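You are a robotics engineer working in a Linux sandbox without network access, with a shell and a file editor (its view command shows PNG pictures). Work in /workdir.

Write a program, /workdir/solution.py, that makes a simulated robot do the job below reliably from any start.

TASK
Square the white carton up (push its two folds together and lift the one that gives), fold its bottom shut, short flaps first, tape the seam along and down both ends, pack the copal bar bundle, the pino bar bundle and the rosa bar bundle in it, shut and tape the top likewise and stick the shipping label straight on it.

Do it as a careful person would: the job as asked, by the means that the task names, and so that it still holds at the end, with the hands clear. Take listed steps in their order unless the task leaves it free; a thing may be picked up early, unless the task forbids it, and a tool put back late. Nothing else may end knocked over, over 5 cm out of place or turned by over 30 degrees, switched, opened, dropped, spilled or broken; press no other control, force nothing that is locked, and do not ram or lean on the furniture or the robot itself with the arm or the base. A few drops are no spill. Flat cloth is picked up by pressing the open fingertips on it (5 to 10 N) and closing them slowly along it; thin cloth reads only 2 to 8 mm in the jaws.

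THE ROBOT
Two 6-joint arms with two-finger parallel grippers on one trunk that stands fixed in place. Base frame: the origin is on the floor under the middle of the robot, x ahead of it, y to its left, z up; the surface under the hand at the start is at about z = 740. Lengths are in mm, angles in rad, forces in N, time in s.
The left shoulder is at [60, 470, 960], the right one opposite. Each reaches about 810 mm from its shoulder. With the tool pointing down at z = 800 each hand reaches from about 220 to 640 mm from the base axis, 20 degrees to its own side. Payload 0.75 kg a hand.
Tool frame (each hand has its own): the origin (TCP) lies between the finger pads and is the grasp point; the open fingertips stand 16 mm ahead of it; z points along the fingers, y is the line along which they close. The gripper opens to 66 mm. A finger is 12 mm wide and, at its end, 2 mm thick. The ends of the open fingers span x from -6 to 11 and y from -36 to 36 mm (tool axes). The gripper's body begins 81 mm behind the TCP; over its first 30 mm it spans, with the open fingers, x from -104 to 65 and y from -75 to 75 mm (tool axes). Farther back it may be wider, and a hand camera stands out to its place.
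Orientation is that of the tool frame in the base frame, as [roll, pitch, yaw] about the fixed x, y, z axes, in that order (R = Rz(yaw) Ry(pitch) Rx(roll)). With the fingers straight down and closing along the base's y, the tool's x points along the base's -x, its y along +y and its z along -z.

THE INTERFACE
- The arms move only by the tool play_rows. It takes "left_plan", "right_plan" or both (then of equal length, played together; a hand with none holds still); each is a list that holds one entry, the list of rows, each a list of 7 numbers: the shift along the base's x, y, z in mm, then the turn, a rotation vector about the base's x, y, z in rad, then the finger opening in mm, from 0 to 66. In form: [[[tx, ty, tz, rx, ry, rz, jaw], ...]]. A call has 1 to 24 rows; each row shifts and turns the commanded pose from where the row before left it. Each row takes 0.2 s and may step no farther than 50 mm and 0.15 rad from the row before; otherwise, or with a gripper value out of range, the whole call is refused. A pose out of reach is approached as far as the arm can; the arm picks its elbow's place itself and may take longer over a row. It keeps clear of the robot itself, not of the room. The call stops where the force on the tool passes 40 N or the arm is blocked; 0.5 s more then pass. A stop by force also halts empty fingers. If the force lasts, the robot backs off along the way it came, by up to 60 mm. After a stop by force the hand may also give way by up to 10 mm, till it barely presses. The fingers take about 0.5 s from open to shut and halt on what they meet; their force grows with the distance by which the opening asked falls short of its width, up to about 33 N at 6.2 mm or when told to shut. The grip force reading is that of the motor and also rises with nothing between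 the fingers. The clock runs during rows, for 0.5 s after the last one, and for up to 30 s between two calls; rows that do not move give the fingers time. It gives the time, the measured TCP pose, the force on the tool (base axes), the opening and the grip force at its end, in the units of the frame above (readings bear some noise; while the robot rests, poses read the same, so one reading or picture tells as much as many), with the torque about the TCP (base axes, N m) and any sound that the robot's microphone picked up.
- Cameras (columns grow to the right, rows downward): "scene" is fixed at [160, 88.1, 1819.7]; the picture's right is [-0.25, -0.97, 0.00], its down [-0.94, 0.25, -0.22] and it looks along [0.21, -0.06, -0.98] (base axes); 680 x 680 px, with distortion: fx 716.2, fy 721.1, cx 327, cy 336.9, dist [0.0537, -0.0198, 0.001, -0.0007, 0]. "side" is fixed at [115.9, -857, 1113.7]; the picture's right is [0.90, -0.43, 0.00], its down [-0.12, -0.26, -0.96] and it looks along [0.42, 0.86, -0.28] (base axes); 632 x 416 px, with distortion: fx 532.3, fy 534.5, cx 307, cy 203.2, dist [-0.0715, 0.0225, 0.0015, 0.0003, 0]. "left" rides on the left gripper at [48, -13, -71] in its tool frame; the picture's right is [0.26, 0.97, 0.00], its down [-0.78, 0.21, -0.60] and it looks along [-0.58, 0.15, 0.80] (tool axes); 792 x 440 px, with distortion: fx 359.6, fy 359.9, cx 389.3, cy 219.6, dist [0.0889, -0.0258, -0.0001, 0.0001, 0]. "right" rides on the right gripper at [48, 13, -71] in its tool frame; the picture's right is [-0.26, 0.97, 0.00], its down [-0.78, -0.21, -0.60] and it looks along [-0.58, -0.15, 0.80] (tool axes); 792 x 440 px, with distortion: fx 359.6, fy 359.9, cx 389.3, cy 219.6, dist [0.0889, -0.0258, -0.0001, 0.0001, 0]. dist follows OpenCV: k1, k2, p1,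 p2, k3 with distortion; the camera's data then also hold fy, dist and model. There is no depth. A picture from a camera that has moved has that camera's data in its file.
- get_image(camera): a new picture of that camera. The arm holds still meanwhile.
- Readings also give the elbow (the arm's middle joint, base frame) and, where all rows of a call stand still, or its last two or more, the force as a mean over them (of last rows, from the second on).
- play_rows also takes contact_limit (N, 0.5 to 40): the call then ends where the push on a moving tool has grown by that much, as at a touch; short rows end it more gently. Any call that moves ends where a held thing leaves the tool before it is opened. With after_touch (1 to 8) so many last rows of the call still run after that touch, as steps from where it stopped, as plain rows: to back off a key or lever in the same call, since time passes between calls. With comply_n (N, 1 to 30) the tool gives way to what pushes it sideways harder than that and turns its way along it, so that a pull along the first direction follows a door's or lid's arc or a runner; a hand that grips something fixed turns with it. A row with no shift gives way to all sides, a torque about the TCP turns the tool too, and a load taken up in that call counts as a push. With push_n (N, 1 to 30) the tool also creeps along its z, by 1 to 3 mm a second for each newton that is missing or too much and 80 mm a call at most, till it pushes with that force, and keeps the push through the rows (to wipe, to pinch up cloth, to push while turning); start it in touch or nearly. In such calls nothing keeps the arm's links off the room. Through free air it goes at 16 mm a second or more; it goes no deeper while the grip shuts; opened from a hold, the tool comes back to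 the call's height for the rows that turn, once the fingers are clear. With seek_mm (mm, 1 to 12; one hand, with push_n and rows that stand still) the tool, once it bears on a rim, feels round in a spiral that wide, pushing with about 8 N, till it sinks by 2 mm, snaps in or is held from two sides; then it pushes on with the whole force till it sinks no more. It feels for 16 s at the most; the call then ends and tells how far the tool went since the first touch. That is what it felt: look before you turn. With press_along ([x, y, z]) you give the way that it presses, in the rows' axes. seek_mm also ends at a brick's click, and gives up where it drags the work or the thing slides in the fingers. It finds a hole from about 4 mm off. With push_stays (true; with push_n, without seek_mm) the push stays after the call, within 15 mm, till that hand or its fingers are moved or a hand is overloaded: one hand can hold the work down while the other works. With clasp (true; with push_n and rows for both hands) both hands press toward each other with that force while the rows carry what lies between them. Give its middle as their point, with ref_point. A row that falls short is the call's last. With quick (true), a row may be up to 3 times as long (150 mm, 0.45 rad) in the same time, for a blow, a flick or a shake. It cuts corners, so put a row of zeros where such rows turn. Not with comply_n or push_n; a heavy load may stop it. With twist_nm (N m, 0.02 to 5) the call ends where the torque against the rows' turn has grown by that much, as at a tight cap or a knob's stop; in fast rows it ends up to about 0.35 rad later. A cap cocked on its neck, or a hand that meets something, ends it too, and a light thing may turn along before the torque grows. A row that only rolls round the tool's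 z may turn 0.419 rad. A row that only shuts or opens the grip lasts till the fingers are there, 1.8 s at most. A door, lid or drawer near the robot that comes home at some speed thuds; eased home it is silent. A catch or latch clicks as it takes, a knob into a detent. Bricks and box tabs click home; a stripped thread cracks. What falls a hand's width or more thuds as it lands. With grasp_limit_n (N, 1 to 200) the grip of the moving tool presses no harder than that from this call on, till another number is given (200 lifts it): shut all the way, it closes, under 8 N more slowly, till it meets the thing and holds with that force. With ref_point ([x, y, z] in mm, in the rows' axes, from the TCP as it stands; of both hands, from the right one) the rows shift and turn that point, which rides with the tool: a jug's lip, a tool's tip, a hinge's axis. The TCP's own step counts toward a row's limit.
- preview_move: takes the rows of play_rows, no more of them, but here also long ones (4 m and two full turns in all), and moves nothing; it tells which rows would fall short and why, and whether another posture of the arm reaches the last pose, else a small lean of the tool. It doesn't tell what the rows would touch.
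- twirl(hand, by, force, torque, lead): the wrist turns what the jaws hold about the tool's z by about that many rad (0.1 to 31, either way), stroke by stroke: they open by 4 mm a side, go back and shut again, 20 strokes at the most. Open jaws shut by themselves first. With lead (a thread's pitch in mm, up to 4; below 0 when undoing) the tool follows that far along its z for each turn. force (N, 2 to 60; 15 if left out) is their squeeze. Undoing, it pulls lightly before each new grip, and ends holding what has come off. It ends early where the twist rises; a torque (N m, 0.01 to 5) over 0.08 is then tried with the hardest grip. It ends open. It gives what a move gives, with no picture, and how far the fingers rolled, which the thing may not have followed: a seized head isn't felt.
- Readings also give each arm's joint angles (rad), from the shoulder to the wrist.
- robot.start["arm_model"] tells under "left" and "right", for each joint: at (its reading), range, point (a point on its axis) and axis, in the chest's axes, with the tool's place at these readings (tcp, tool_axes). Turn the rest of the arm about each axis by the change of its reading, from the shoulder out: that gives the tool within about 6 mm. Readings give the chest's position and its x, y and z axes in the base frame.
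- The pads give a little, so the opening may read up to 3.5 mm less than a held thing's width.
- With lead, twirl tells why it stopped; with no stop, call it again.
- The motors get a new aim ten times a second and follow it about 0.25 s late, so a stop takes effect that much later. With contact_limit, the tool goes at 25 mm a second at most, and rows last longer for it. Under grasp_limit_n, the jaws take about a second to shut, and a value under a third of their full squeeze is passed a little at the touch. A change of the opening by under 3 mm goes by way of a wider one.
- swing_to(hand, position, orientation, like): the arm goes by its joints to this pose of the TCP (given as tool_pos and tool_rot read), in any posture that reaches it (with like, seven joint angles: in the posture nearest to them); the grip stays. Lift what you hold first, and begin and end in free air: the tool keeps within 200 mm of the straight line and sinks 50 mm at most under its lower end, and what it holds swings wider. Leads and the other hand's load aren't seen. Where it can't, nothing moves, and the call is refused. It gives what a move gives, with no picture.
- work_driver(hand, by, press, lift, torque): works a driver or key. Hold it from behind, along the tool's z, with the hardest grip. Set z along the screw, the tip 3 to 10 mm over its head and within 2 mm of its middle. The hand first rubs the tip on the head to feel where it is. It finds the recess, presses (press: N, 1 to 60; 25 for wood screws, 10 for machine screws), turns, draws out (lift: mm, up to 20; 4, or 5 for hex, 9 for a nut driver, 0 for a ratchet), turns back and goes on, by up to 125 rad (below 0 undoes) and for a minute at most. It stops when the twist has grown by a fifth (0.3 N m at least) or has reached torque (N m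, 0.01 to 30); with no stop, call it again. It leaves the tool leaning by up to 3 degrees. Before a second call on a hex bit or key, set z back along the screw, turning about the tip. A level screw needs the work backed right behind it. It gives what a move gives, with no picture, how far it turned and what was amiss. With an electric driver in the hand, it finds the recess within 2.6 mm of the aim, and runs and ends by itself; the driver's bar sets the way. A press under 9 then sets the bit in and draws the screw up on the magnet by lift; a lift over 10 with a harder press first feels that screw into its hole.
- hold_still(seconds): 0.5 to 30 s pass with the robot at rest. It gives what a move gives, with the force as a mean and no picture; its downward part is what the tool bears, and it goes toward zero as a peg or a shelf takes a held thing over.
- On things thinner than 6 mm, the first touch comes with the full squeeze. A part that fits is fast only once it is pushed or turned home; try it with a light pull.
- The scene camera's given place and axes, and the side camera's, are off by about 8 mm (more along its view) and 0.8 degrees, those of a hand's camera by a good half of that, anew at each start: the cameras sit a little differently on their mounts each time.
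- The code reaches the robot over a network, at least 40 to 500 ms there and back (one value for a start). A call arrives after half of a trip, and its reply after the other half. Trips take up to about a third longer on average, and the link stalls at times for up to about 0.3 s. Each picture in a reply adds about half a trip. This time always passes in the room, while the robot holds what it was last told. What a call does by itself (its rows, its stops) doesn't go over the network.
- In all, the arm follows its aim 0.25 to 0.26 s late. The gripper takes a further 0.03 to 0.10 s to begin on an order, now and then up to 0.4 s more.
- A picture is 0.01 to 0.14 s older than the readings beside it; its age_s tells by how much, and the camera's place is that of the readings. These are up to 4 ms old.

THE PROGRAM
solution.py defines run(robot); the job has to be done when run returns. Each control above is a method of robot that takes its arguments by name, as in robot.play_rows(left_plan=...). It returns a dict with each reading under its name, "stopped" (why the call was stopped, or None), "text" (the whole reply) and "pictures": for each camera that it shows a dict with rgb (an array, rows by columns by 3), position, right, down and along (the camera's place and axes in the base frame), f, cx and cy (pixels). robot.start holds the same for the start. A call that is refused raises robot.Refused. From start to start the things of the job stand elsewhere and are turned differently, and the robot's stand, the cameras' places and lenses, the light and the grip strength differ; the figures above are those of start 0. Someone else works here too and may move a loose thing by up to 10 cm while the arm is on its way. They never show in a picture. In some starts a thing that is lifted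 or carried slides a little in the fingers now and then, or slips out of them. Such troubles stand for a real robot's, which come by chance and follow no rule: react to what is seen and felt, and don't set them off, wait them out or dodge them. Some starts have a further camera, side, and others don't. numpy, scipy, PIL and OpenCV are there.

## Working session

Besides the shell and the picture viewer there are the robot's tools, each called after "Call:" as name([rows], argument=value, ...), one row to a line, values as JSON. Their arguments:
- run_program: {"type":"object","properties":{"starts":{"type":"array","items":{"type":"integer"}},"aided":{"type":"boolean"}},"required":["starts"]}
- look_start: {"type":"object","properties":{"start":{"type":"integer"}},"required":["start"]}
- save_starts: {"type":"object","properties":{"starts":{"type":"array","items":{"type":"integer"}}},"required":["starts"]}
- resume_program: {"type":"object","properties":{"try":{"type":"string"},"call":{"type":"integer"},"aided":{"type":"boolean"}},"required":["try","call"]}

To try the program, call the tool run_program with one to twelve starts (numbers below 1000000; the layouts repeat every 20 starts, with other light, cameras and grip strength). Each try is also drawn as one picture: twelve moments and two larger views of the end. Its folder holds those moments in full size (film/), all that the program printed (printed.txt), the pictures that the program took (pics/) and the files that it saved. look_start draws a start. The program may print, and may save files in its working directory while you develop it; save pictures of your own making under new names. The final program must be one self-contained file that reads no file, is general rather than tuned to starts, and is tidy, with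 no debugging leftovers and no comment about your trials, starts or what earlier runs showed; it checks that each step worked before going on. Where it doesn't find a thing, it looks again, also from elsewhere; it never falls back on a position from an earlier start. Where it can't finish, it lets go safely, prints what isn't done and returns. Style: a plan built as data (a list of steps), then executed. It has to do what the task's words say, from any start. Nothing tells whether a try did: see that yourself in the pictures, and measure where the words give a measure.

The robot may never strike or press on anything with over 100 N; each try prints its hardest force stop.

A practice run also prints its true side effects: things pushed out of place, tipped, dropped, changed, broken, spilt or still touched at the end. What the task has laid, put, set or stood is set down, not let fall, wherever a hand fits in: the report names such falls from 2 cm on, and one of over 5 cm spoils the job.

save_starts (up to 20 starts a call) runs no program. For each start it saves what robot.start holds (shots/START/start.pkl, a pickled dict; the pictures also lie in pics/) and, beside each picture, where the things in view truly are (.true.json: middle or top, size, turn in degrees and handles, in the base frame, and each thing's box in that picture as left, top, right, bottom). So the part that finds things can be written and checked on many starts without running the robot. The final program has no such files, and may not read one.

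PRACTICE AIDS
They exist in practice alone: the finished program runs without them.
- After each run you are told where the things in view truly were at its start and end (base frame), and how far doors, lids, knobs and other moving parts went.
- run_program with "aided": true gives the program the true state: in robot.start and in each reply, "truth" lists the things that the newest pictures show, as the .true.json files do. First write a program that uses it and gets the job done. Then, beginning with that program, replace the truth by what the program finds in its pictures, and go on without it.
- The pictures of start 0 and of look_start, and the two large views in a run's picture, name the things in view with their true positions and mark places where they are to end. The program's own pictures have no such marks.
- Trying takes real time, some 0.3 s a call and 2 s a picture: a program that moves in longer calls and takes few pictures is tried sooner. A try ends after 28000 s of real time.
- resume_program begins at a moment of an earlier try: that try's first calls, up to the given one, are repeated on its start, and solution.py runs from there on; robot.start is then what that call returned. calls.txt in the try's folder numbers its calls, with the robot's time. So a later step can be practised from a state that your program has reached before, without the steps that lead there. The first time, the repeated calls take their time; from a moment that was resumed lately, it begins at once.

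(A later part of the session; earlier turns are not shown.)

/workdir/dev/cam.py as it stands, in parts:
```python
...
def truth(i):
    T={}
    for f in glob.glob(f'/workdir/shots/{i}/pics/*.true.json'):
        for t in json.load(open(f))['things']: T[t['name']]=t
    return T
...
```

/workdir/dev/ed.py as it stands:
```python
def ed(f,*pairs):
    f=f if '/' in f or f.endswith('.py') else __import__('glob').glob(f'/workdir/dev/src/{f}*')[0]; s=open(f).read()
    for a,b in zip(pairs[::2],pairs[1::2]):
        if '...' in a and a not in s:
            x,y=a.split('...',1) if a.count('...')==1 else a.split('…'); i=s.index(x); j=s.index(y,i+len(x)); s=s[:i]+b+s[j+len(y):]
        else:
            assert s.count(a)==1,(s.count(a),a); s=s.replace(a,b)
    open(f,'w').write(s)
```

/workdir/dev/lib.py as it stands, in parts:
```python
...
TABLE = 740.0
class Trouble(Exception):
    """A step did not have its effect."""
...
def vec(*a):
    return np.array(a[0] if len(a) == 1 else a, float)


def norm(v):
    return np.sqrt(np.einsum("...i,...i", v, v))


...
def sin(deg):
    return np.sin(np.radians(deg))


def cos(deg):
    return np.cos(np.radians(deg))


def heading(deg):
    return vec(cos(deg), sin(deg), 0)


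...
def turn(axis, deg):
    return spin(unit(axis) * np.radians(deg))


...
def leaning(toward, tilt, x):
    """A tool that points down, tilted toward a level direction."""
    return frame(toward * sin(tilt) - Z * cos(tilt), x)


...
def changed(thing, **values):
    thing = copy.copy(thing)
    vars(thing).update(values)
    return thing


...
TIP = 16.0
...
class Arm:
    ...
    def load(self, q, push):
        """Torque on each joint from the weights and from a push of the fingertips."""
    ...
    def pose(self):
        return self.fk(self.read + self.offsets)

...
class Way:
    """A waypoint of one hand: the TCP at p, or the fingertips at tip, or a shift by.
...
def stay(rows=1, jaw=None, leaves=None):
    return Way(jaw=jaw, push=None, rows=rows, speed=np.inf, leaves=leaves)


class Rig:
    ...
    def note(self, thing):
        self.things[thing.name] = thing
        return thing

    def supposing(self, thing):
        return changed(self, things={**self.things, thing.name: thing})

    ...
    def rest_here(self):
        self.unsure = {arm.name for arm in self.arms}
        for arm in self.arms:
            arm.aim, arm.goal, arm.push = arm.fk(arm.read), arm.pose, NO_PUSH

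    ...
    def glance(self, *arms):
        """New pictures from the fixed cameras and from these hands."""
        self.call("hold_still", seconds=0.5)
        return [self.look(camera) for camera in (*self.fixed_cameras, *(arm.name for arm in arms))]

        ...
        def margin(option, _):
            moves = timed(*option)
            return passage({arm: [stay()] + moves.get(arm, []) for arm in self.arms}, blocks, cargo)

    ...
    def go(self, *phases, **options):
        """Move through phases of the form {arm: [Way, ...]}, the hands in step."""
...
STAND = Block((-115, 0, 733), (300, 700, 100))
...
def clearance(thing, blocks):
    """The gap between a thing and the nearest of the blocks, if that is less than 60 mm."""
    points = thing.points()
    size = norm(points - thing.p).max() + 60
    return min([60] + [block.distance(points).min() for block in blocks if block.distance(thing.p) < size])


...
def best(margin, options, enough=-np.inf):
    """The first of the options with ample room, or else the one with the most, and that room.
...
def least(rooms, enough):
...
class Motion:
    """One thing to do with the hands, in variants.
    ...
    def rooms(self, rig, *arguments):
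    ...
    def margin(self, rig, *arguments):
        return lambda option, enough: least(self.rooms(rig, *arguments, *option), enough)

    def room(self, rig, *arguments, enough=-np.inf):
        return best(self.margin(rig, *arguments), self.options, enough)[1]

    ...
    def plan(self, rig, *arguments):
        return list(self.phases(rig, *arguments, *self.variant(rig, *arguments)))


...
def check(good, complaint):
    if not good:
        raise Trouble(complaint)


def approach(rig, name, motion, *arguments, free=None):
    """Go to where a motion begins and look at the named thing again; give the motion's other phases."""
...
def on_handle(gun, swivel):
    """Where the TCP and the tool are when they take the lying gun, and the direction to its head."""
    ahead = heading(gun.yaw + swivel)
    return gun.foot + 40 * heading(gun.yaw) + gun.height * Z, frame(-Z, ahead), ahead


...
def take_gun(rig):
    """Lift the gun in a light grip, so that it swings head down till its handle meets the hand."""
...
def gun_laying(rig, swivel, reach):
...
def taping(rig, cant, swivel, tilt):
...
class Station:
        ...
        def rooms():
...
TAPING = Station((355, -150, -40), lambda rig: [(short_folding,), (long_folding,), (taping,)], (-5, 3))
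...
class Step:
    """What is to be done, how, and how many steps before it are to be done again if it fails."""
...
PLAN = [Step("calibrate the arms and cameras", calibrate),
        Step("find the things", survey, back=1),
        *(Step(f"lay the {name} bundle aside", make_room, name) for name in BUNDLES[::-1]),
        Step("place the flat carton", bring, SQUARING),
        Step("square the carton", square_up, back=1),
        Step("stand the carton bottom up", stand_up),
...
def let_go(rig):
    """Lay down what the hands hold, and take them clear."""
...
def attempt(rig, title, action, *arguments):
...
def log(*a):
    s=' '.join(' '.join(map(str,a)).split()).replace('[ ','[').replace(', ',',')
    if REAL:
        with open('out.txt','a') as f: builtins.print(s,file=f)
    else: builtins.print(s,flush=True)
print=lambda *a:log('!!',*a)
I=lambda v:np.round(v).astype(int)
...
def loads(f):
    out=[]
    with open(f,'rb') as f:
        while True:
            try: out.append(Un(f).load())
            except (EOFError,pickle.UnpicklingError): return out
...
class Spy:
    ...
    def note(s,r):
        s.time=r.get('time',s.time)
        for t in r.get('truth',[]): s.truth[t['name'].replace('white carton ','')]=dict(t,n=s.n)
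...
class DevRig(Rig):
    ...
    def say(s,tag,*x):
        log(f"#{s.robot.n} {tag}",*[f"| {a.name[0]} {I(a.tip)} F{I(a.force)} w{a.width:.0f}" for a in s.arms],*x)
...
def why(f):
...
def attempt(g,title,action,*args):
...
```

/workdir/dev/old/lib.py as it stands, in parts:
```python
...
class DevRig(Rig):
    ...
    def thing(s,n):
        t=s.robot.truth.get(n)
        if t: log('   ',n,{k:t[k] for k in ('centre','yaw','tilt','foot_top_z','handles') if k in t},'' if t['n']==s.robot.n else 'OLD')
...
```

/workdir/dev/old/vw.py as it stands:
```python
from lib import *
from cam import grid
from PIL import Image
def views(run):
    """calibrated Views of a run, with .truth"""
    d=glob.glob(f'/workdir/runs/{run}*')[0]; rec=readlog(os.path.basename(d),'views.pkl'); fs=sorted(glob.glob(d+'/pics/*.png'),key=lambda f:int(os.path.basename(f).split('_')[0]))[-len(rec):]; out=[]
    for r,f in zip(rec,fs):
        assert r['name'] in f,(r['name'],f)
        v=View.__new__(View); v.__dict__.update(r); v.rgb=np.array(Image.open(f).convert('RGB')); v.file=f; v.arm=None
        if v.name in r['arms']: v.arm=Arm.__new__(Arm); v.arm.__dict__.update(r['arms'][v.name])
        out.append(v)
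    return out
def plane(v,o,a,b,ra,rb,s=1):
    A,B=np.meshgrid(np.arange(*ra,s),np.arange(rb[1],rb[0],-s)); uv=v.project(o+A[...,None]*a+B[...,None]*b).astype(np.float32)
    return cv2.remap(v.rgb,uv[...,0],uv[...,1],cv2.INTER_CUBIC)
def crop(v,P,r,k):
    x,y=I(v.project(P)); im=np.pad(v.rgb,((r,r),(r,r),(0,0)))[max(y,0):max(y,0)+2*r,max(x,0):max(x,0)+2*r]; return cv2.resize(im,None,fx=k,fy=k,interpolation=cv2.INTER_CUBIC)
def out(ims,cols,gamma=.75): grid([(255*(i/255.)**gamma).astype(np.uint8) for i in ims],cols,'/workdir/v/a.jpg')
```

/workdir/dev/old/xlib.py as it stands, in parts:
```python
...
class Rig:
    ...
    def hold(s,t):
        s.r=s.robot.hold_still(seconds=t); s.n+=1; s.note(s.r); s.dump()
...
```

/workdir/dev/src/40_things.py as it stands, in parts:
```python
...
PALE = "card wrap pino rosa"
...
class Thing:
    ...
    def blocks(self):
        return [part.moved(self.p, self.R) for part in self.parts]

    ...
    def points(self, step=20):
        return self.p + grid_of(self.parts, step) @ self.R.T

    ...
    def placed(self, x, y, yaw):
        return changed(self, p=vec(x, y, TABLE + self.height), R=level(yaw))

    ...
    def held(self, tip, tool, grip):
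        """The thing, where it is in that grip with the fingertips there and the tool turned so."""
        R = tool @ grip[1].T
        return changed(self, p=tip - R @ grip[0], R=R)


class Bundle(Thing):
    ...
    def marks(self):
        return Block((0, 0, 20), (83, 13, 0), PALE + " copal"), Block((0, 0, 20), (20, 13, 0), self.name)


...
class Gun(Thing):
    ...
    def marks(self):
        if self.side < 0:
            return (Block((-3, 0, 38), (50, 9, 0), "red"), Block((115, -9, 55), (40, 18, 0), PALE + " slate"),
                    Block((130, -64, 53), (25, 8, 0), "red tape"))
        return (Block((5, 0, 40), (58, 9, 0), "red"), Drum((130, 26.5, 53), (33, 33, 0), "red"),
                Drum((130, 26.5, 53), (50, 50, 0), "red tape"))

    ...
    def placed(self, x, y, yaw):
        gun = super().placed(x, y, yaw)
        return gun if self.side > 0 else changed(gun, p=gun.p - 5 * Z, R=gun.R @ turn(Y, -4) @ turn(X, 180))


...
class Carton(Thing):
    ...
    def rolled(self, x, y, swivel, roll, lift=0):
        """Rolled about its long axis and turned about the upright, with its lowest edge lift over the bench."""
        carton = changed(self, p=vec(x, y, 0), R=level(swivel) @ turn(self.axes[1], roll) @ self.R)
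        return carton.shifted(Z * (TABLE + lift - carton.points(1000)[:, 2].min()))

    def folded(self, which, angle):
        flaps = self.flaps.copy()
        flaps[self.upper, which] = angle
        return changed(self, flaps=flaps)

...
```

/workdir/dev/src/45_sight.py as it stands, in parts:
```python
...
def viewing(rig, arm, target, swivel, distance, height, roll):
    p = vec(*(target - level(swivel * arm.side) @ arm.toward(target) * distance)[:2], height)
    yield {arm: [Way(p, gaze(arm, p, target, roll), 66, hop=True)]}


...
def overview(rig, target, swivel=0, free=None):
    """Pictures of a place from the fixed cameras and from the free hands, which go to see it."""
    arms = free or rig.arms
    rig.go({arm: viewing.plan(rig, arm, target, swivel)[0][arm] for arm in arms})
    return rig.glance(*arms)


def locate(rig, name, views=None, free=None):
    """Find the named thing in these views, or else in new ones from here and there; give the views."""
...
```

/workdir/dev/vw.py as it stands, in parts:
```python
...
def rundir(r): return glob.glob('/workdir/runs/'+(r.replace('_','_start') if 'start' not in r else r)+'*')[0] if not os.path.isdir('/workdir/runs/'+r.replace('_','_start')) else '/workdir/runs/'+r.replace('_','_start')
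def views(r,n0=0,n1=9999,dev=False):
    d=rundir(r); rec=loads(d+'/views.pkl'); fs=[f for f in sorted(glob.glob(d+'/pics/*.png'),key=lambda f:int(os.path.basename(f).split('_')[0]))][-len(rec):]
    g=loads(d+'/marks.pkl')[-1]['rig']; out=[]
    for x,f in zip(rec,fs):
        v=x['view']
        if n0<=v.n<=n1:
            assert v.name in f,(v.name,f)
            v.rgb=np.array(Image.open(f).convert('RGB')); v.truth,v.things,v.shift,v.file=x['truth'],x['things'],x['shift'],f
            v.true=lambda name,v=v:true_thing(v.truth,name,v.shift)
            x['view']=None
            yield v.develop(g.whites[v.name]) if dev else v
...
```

View /workdir/v/a.jpg

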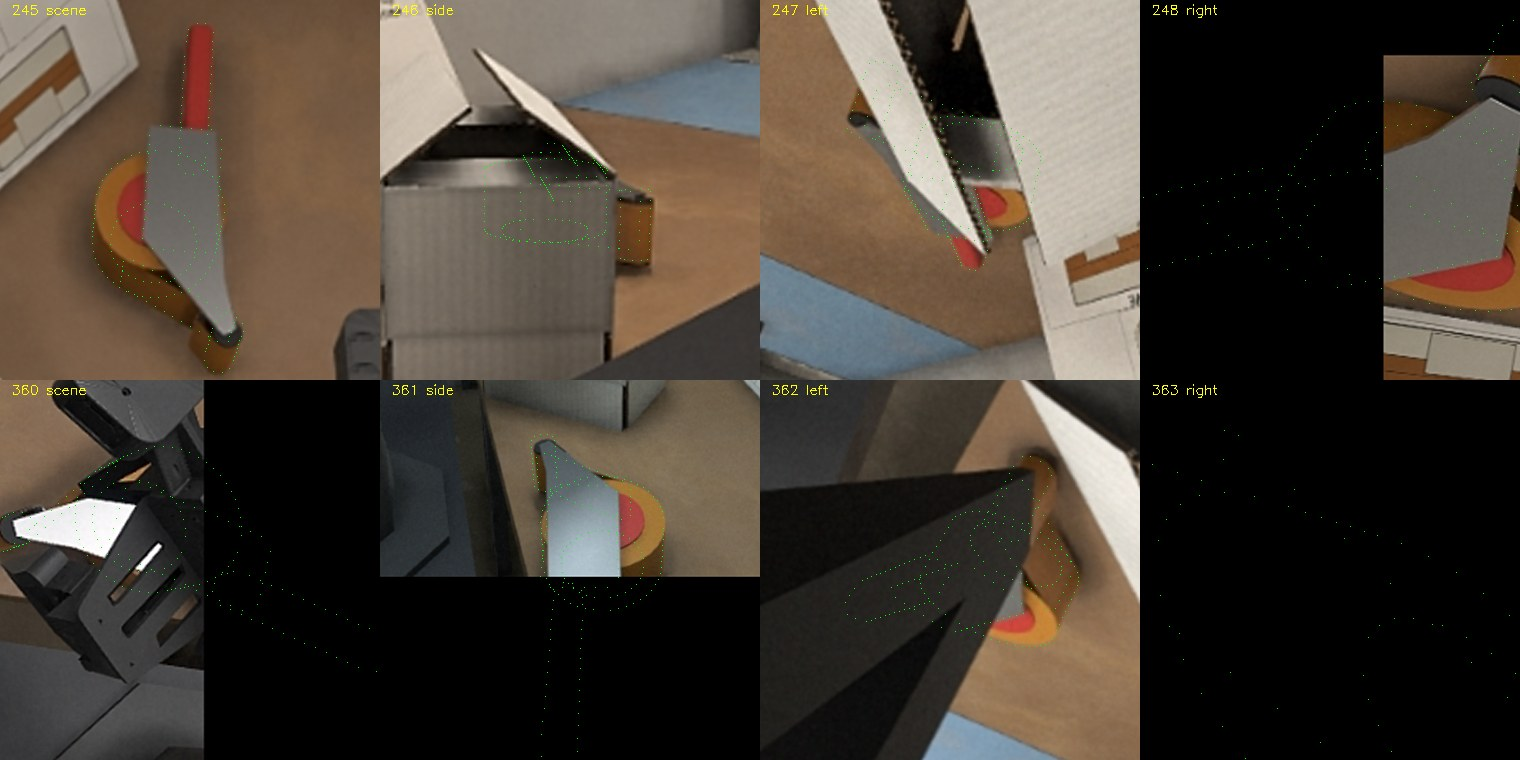

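```bash
cd /workdir/dev && export OMP_NUM_THREADS=1; python3 - <<'E'
from ed import ed
ed('40','(57, 30, 0.7), PALE + " slate"))','(57, 30, 0.7), STEEL))','(40, 18, 0), PALE + " slate"),','(40, 18, 0), STEEL),',
'PALE = "card wrap pino rosa"\n','PALE = "card wrap pino rosa"\nSTEEL = PALE + " copal slate blue"\n',
'''    def guises(self):
        return [changed(self, side''','''    @property
    def homed(self):
        return changed(self, side=1).placed(*self.home)

    @property
    def astray(self):
        return norm(self.points(1000) - self.homed.points(1000)).mean() > 30

    def guises(self):
        return [changed(self, side''')
ed('45','''        for swivel, within in (0, 160), (-30, 2000), (25, 2000):
            gathered += overview(rig, thing.p, swivel, free)''','''        for shift, swivel, within in (0, 0, 160), (-120, -30, 2000), (80, 25, 2000):
            gathered += overview(rig, thing.foot + vec(shift, 0, min(thing.p[2] - TABLE, 115)), swivel, free)''',
'(210, 270, 150, 340, 430, 550)','(210, 270, 150, 340, 430, 550, 60, -100)')
ed('65','''    arm.carried = 3.5, (vec(105, 15, 0) - gun.hold[0]) @ gun.hold[1] + TIP * Z
''','''    arm.carried = 3.5, (vec(105, 15, 0) - gun.hold[0]) @ gun.hold[1] + TIP * Z
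    rig.note(gun.held(arm.tip, arm.pose[1], gun.hold))
''','''    gun = rig.things["gun"]
    p, R, ahead = on_handle(gun, swivel)
    p = p - 8''','''    gun = rig.things["gun"].homed
    p, R, ahead = on_handle(gun, swivel)
    p = p - 8''',
'def return_gun(rig):...rig.glance(arm), [arm])\n','''def lay_gun_down(rig):
    arm = rig.right
    if arm.carried[0]:
        lower, leave = gun_laying.plan(rig.supposing(rig.things["gun"].homed))
        rig.go(lower)
        arm.carried = 0.0, Z
        rig.go(leave)
        locate(rig, "gun", rig.glance(arm), [arm])


@Motion("pick the fallen tape gun up", (0, 25, -25, 45, -45), (1, -1), (10, 30, -10), (0.6, 0.1, 1), touches=("gun",))
def gun_righting(rig, lean, sense, hang, reach):
    def at(gun, angle, reach, lean, up=0, **way):
        ahead = heading(gun.yaw)
        p = gun.foot + 249 * (Z * sin(angle) + ahead * reach * (1 - cos(angle))) + Z * up
        return Way(p, leaning(ahead * gun.side, lean, ahead * gun.side * sense), speed=100, **way)

    fallen, home, angles = rig.things["gun"], rig.things["gun"].homed, (80, 70, 60, 45, 30, 15, 6)
    top = at(home, 80, 1.1, hang, 35)
    hanging = changed(home, p=top.p, R=home.R @ turn(Y, 90))
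    yield {rig.right: [at(fallen, 6, 0, lean, 110, jaw=50, hop=True)]}
    yield {rig.right: [at(fallen, 6, 0, lean, 15), at(fallen, 6, 0, lean, rows=3), stay(), stay(6, jaw=0),
                       *(at(fallen, a, reach, lean + (hang - lean) * a / 80) for a in angles[::-1]),
                       Way(by=35 * Z), stay(3)]}
    yield {rig.right: [stay(3), changed(top, hop=True, leaves=hanging), at(home, 80, 1.1, hang + 30, 35),
                       *(at(home, a, 1.1, (hang + 30) * a / 80) for a in angles),
                       stay(), stay(4, jaw=50, leaves=home), Way(by=120 * Z)]}


def return_gun(rig):
    """Bring the gun to its place; if it has fallen, hang it head down by its handle and lay it on the right side."""
    lay_gun_down(rig)
    if rig.things["gun"].astray:
        locate(rig, "gun")
    if rig.things["gun"].astray:
        lift, lay = approach(rig, "gun", gun_righting)
        rig.go(lift, grasp_limit_n=13)
        rig.go(lay, grasp_limit_n=200)
        locate(rig, "gun", rig.glance(rig.right))
    check(not rig.things["gun"].astray, "the gun is not in its place")
''')
ed('70','''    return [Step(f"place the carton to shut''','''    return [Step(f"have the tape gun ready for the {end}", return_gun),
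            Step(f"place the carton to shut''','take_gun, back=1)','take_gun, back=4)','tape_seam, back=4','tape_seam, back=5','''    return_gun(rig)
    rig.park''','''    lay_gun_down(rig)
    rig.park''')
E
./mk.py; cat dry.py; cat > t1.py <<'E'
from vw import *
g=loads(rundir('074_72')+'/marks.pkl')[-1]['rig']; g.robot=None
for x in 100,200,300,450,600,720:
    log(x,*[[int(viewing.room(g,a,vec(x,y,780),s)) for a in g.arms for s in(0,-30,25)] for y in(-300,-500,-700)])
for r in '074_72','074_73','074_77','074_70':
    g=[m for m in loads(rundir(r)+'/marks.pkl') if m['i']==11][0]['rig']; G=g.things['gun']; rng=np.random.default_rng(0); M=[]
    while len(M)<25:
        f=changed(G,side=rng.choice([1,-1])).placed(rng.uniform(200,700),rng.uniform(-750,-250),rng.uniform(-180,180))
        if clearance(f,g.blocks('gun')+[STAND])<2: continue
        h=g.supposing(f); o,m=best(gun_righting.margin(h),gun_righting.options); M.append(m)
        if m<0: log(r,I(f.place),f.side,o,why(lambda:least(gun_righting.rooms(h,*o),-np.inf)))
    log(r,I(G.home),I(np.sort(M)))
E
python3 t1.py
```

```text
23 09:15
# dry.py [layouts]: kinematic dry run of the whole plan
import lib; from lib import *
import sys
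class Fake:
    class Refused(Exception): pass
    def __init__(s,g): s.g=g; s.start={}; s.t=0
    def out(s,t):
        s.t+=t; r=dict(time=s.t,stopped=None)
        for a in s.g.arms:
            p,R=a.fk(a.ik(*a.goal)-a.offsets); fs=[f.name for f in traceback.extract_stack()]; w=33 if 'move_bundle' in fs else 21 if a.side<0 and ('take_gun' in fs or a.carried[0]) else 0
            r.update({a.name+'_tool_pos':p-s.g.origin,a.name+'_tool_rot':Rotation.from_matrix(R).as_euler('xyz'),a.name+'_gripper_width':max(a.jaw,w),a.name+'_wrist_force':[0,0,0],'heard':'rip'})
        return r
    def play_rows(s,**k): return s.out(len((k.get('left_plan') or k['right_plan'])[0])*.2+.8)
    def swing_to(s,**k): return s.out(3)
    def hold_still(s,seconds): return s.out(seconds+.3)
DevRig.look=lambda s,c:None; DevRig.true=lambda *a:None
def _loc(g,name,views=None,free=None):
    if not views: overview(g,g.things[name].p,0,free)
lib.shows_tape=lambda *a:not {'turn_over','stick_label'}&{f.name for f in traceback.extract_stack()}; lib.locate=_loc; lib.grip_on=lambda g,a,n,grip,*r:grip; lib.evidence=lambda v,p,*a:np.ones(p.shape[:-1])
def rig_of(s):
    g=loads(f'/workdir/dev/surveys/{s}.pkl')[0]; g.robot=Spy(Fake(g)); return g
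def f(s,upto=99):
    g=rig_of(s); O=[]; t0=time.time()
    for i,st in enumerate(PLAN[:upto]):
        if i<2: continue
        lib.log=lambda *a:O.append(f'{i}:'+' '.join(map(str,a)).strip().replace('choose ',''))
        try: st.action(g,*st.arguments)
        except Trouble as e: O.append(f'{i} TROUBLE {e}'); break
    log(f'*{s} sim{g.robot.time:.0f} cpu{time.time()-t0:.0f}',' | '.join(O)); return g
if __name__=='__main__':
    from multiprocessing import Pool
    def h(s): f(s,int(os.environ.get('UPTO',99)))
    Pool(2).map(h,[int(a) for a in sys.argv[1:]] or range(20,40),1)
100 [33,40,31,13,60,61] [17,10,17,48,27,54] [46,-70,10,96,46,85]
200 [23,30,21,84,71,75] [24,30,13,30,60,63] [39,-77,20,41,96,96]
300 [17,10,17,96,96,96] [69,17,40,96,81,91] [25,-90,6,96,96,96]
450 [28,14,15,96,96,96] [29,28,37,96,96,96] [22,-123,-9,96,96,96]
600 [20,29,15,56,96,44] [96,-21,34,96,96,74] [21,-171,-59,96,96,96]
720 [56,24,28,36,26,11] [43,-72,24,96,43,23] [-31,-219,-109,68,12,47]
074_72 [671 -567 -142] -1 (25,-1,30,0.6) m-4 r.b[718 -333 872][2,24]
074_72 [611 -510 -96] 1 (0,1,30,0.6) m-1 r.reach[12]
074_72 [385 -669 5] [-4 -1 1 5 8 20 24 27 27 33 33 34 37 40 41 41 42 42 42 42 42 42 42 42 42]
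074_73 [611 -510 -96] 1 (0,1,30,0.6) m-2 r.reach[12]
074_73 [632 -720 -43] 1 (25,1,30,0.1) m-1 r.reach[12]
074_73 [435 -602 13] [-2 -1 4 8 8 8 20 23 27 31 32 34 35 37 37 37 37 37 37 37 37 37 37 37 37]
074_77 [268 -389 9] -1 (0,-1,10,0.1) m-1 r.reach[11]q6=-3.0
074_77 [674 -520 93] 1 (0,1,30,1) m-58 r.reach[12]
074_77 [611 -510 -96] 1 (0,-1,30,0.6) m-10 r.reach[17]q5=0.1
074_77 [632 -720 -43] 1 (25,-1,30,0.1) m-10 r.reach[17]q5=0.1
074_77 [402 -410 1] [-58 -10 -10 -1 1 1 1 1 1 1 1 1 1 1 1 1 1 1 1 1 1 1 1 1 1]
074_70 [607 -294 38] -1 (-25,-1,-10,0.1) m-20 r.reach[12]
074_70 [525 -406 -40] 1 (45,-1,10,0.6) m-5 r.b[599 -177 872][2,29]
074_70 [674 -520 93] 1 (0,1,30,1) m-57 r.reach[12]
074_70 [611 -510 -96] 1 (0,-1,-10,0.1) m-13 r.reach[12]
074_70 [632 -720 -43] 1 (0,1,30,0.1) m-56 r.jump[18,3]
074_70 [574 -320 -91] -1 (25,-1,10,0.6) m-14 r.b[599 -177 872][1,14]
074_70 [309 -502 -5] [-57 -56 -20 -14 -13 -5 4 6 9 9 9 9 12 23 29 29 31 34 36 38 48 48 48 48 48]
```

```bash
cd /workdir/dev && export OMP_NUM_THREADS=1; python3 - <<'E'
from ed import ed
ed('65','''        locate(rig, "gun")
''','''        locate(rig, "gun", free=[rig.right])
''','approach(rig, "gun", gun_righting)','approach(rig, "gun", gun_righting, free=[rig.right])','locate(rig, "gun", rig.glance(rig.right))','locate(rig, "gun", rig.glance(rig.right), [rig.right])')
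E
cat > e75.py <<'E'
_call=DevRig.call; LEFT=[None]
def call(s,control,**a):
    if LEFT[0] is not None and s.right.carried[0] and 'right_plan' in a:
        rows=a['right_plan'][0]; k=LEFT[0]; LEFT[0]-=len(rows)
        if LEFT[0]<0:
            LEFT[0]=None; rows=rows[:k]+[r[:6]+[30] for r in rows[k:k+2]]+[[0]*6+[30]]*3+[[0]*7]*3
            _call(s,control,right_plan=[rows]); s.rest_here(); s.say('dropped'); raise Trouble('dropped')
    _call(s,control,**a)
DevRig.call=call
def drop(g):
    rng=np.random.default_rng(int(time.time()*1000)%100000); LEFT[0]=int(rng.uniform(8,88)); log('  drop at row',LEFT[0])
    c=changed(g.carton,opened=90).rolled(0,0,180,-90).placed(*TAPING.usual)
    if rng.random()<0.5: c=c.rolled(0,0,0,180).placed(345,-175,-50); c.p[2]=790; c=c.folded(slice(4),90)
    try:
        take_gun(g); ph=list(taping.phases(g.supposing(c),0,-60,48)); g.go(ph[0],ph[1]); LEFT[0]=0; g.go({g.right:[stay(2)]})
    except Trouble as e:
        if 'dropped' not in str(e): raise
    let_go(g)
def back(g):
    try: return_gun(g)
    finally: t=g.robot.truth['red tape gun']; log('  GUN',t['handles'],t['yaw'],t['tilt'],t['centre'])
PLAN[2:]=[s for i in range(5) for s in(Step(f'drop{i}',drop),Step(f'back{i}',back))]
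recover=lambda g:attempt(g,'clear',let_go)
E
./mk.py dev tries=2 e75.py; python3 - <<'E'
import pickle
L=pickle.load(open('/workdir/dev/layouts.pkl','rb')); print(type(L), str(L)[:300])
E
```

```text
23 09:15
<class 'dict'> {20: {'white carton': {'name': 'white carton', 'centre': [482.0, -105.0, 742.0], 'size': [210.0, 96.0, 4.0], 'yaw': -108.0, 'tilt': 0, 'foot_top_z': [740.0, 743.0], 'n': 37}, 'copal bar bundle': {'name': 'copal bar bundle', 'centre': [363.0, 85.0, 753.0], 'size': [34.0, 175.0, 25.0], 'yaw': -87.0, '
```

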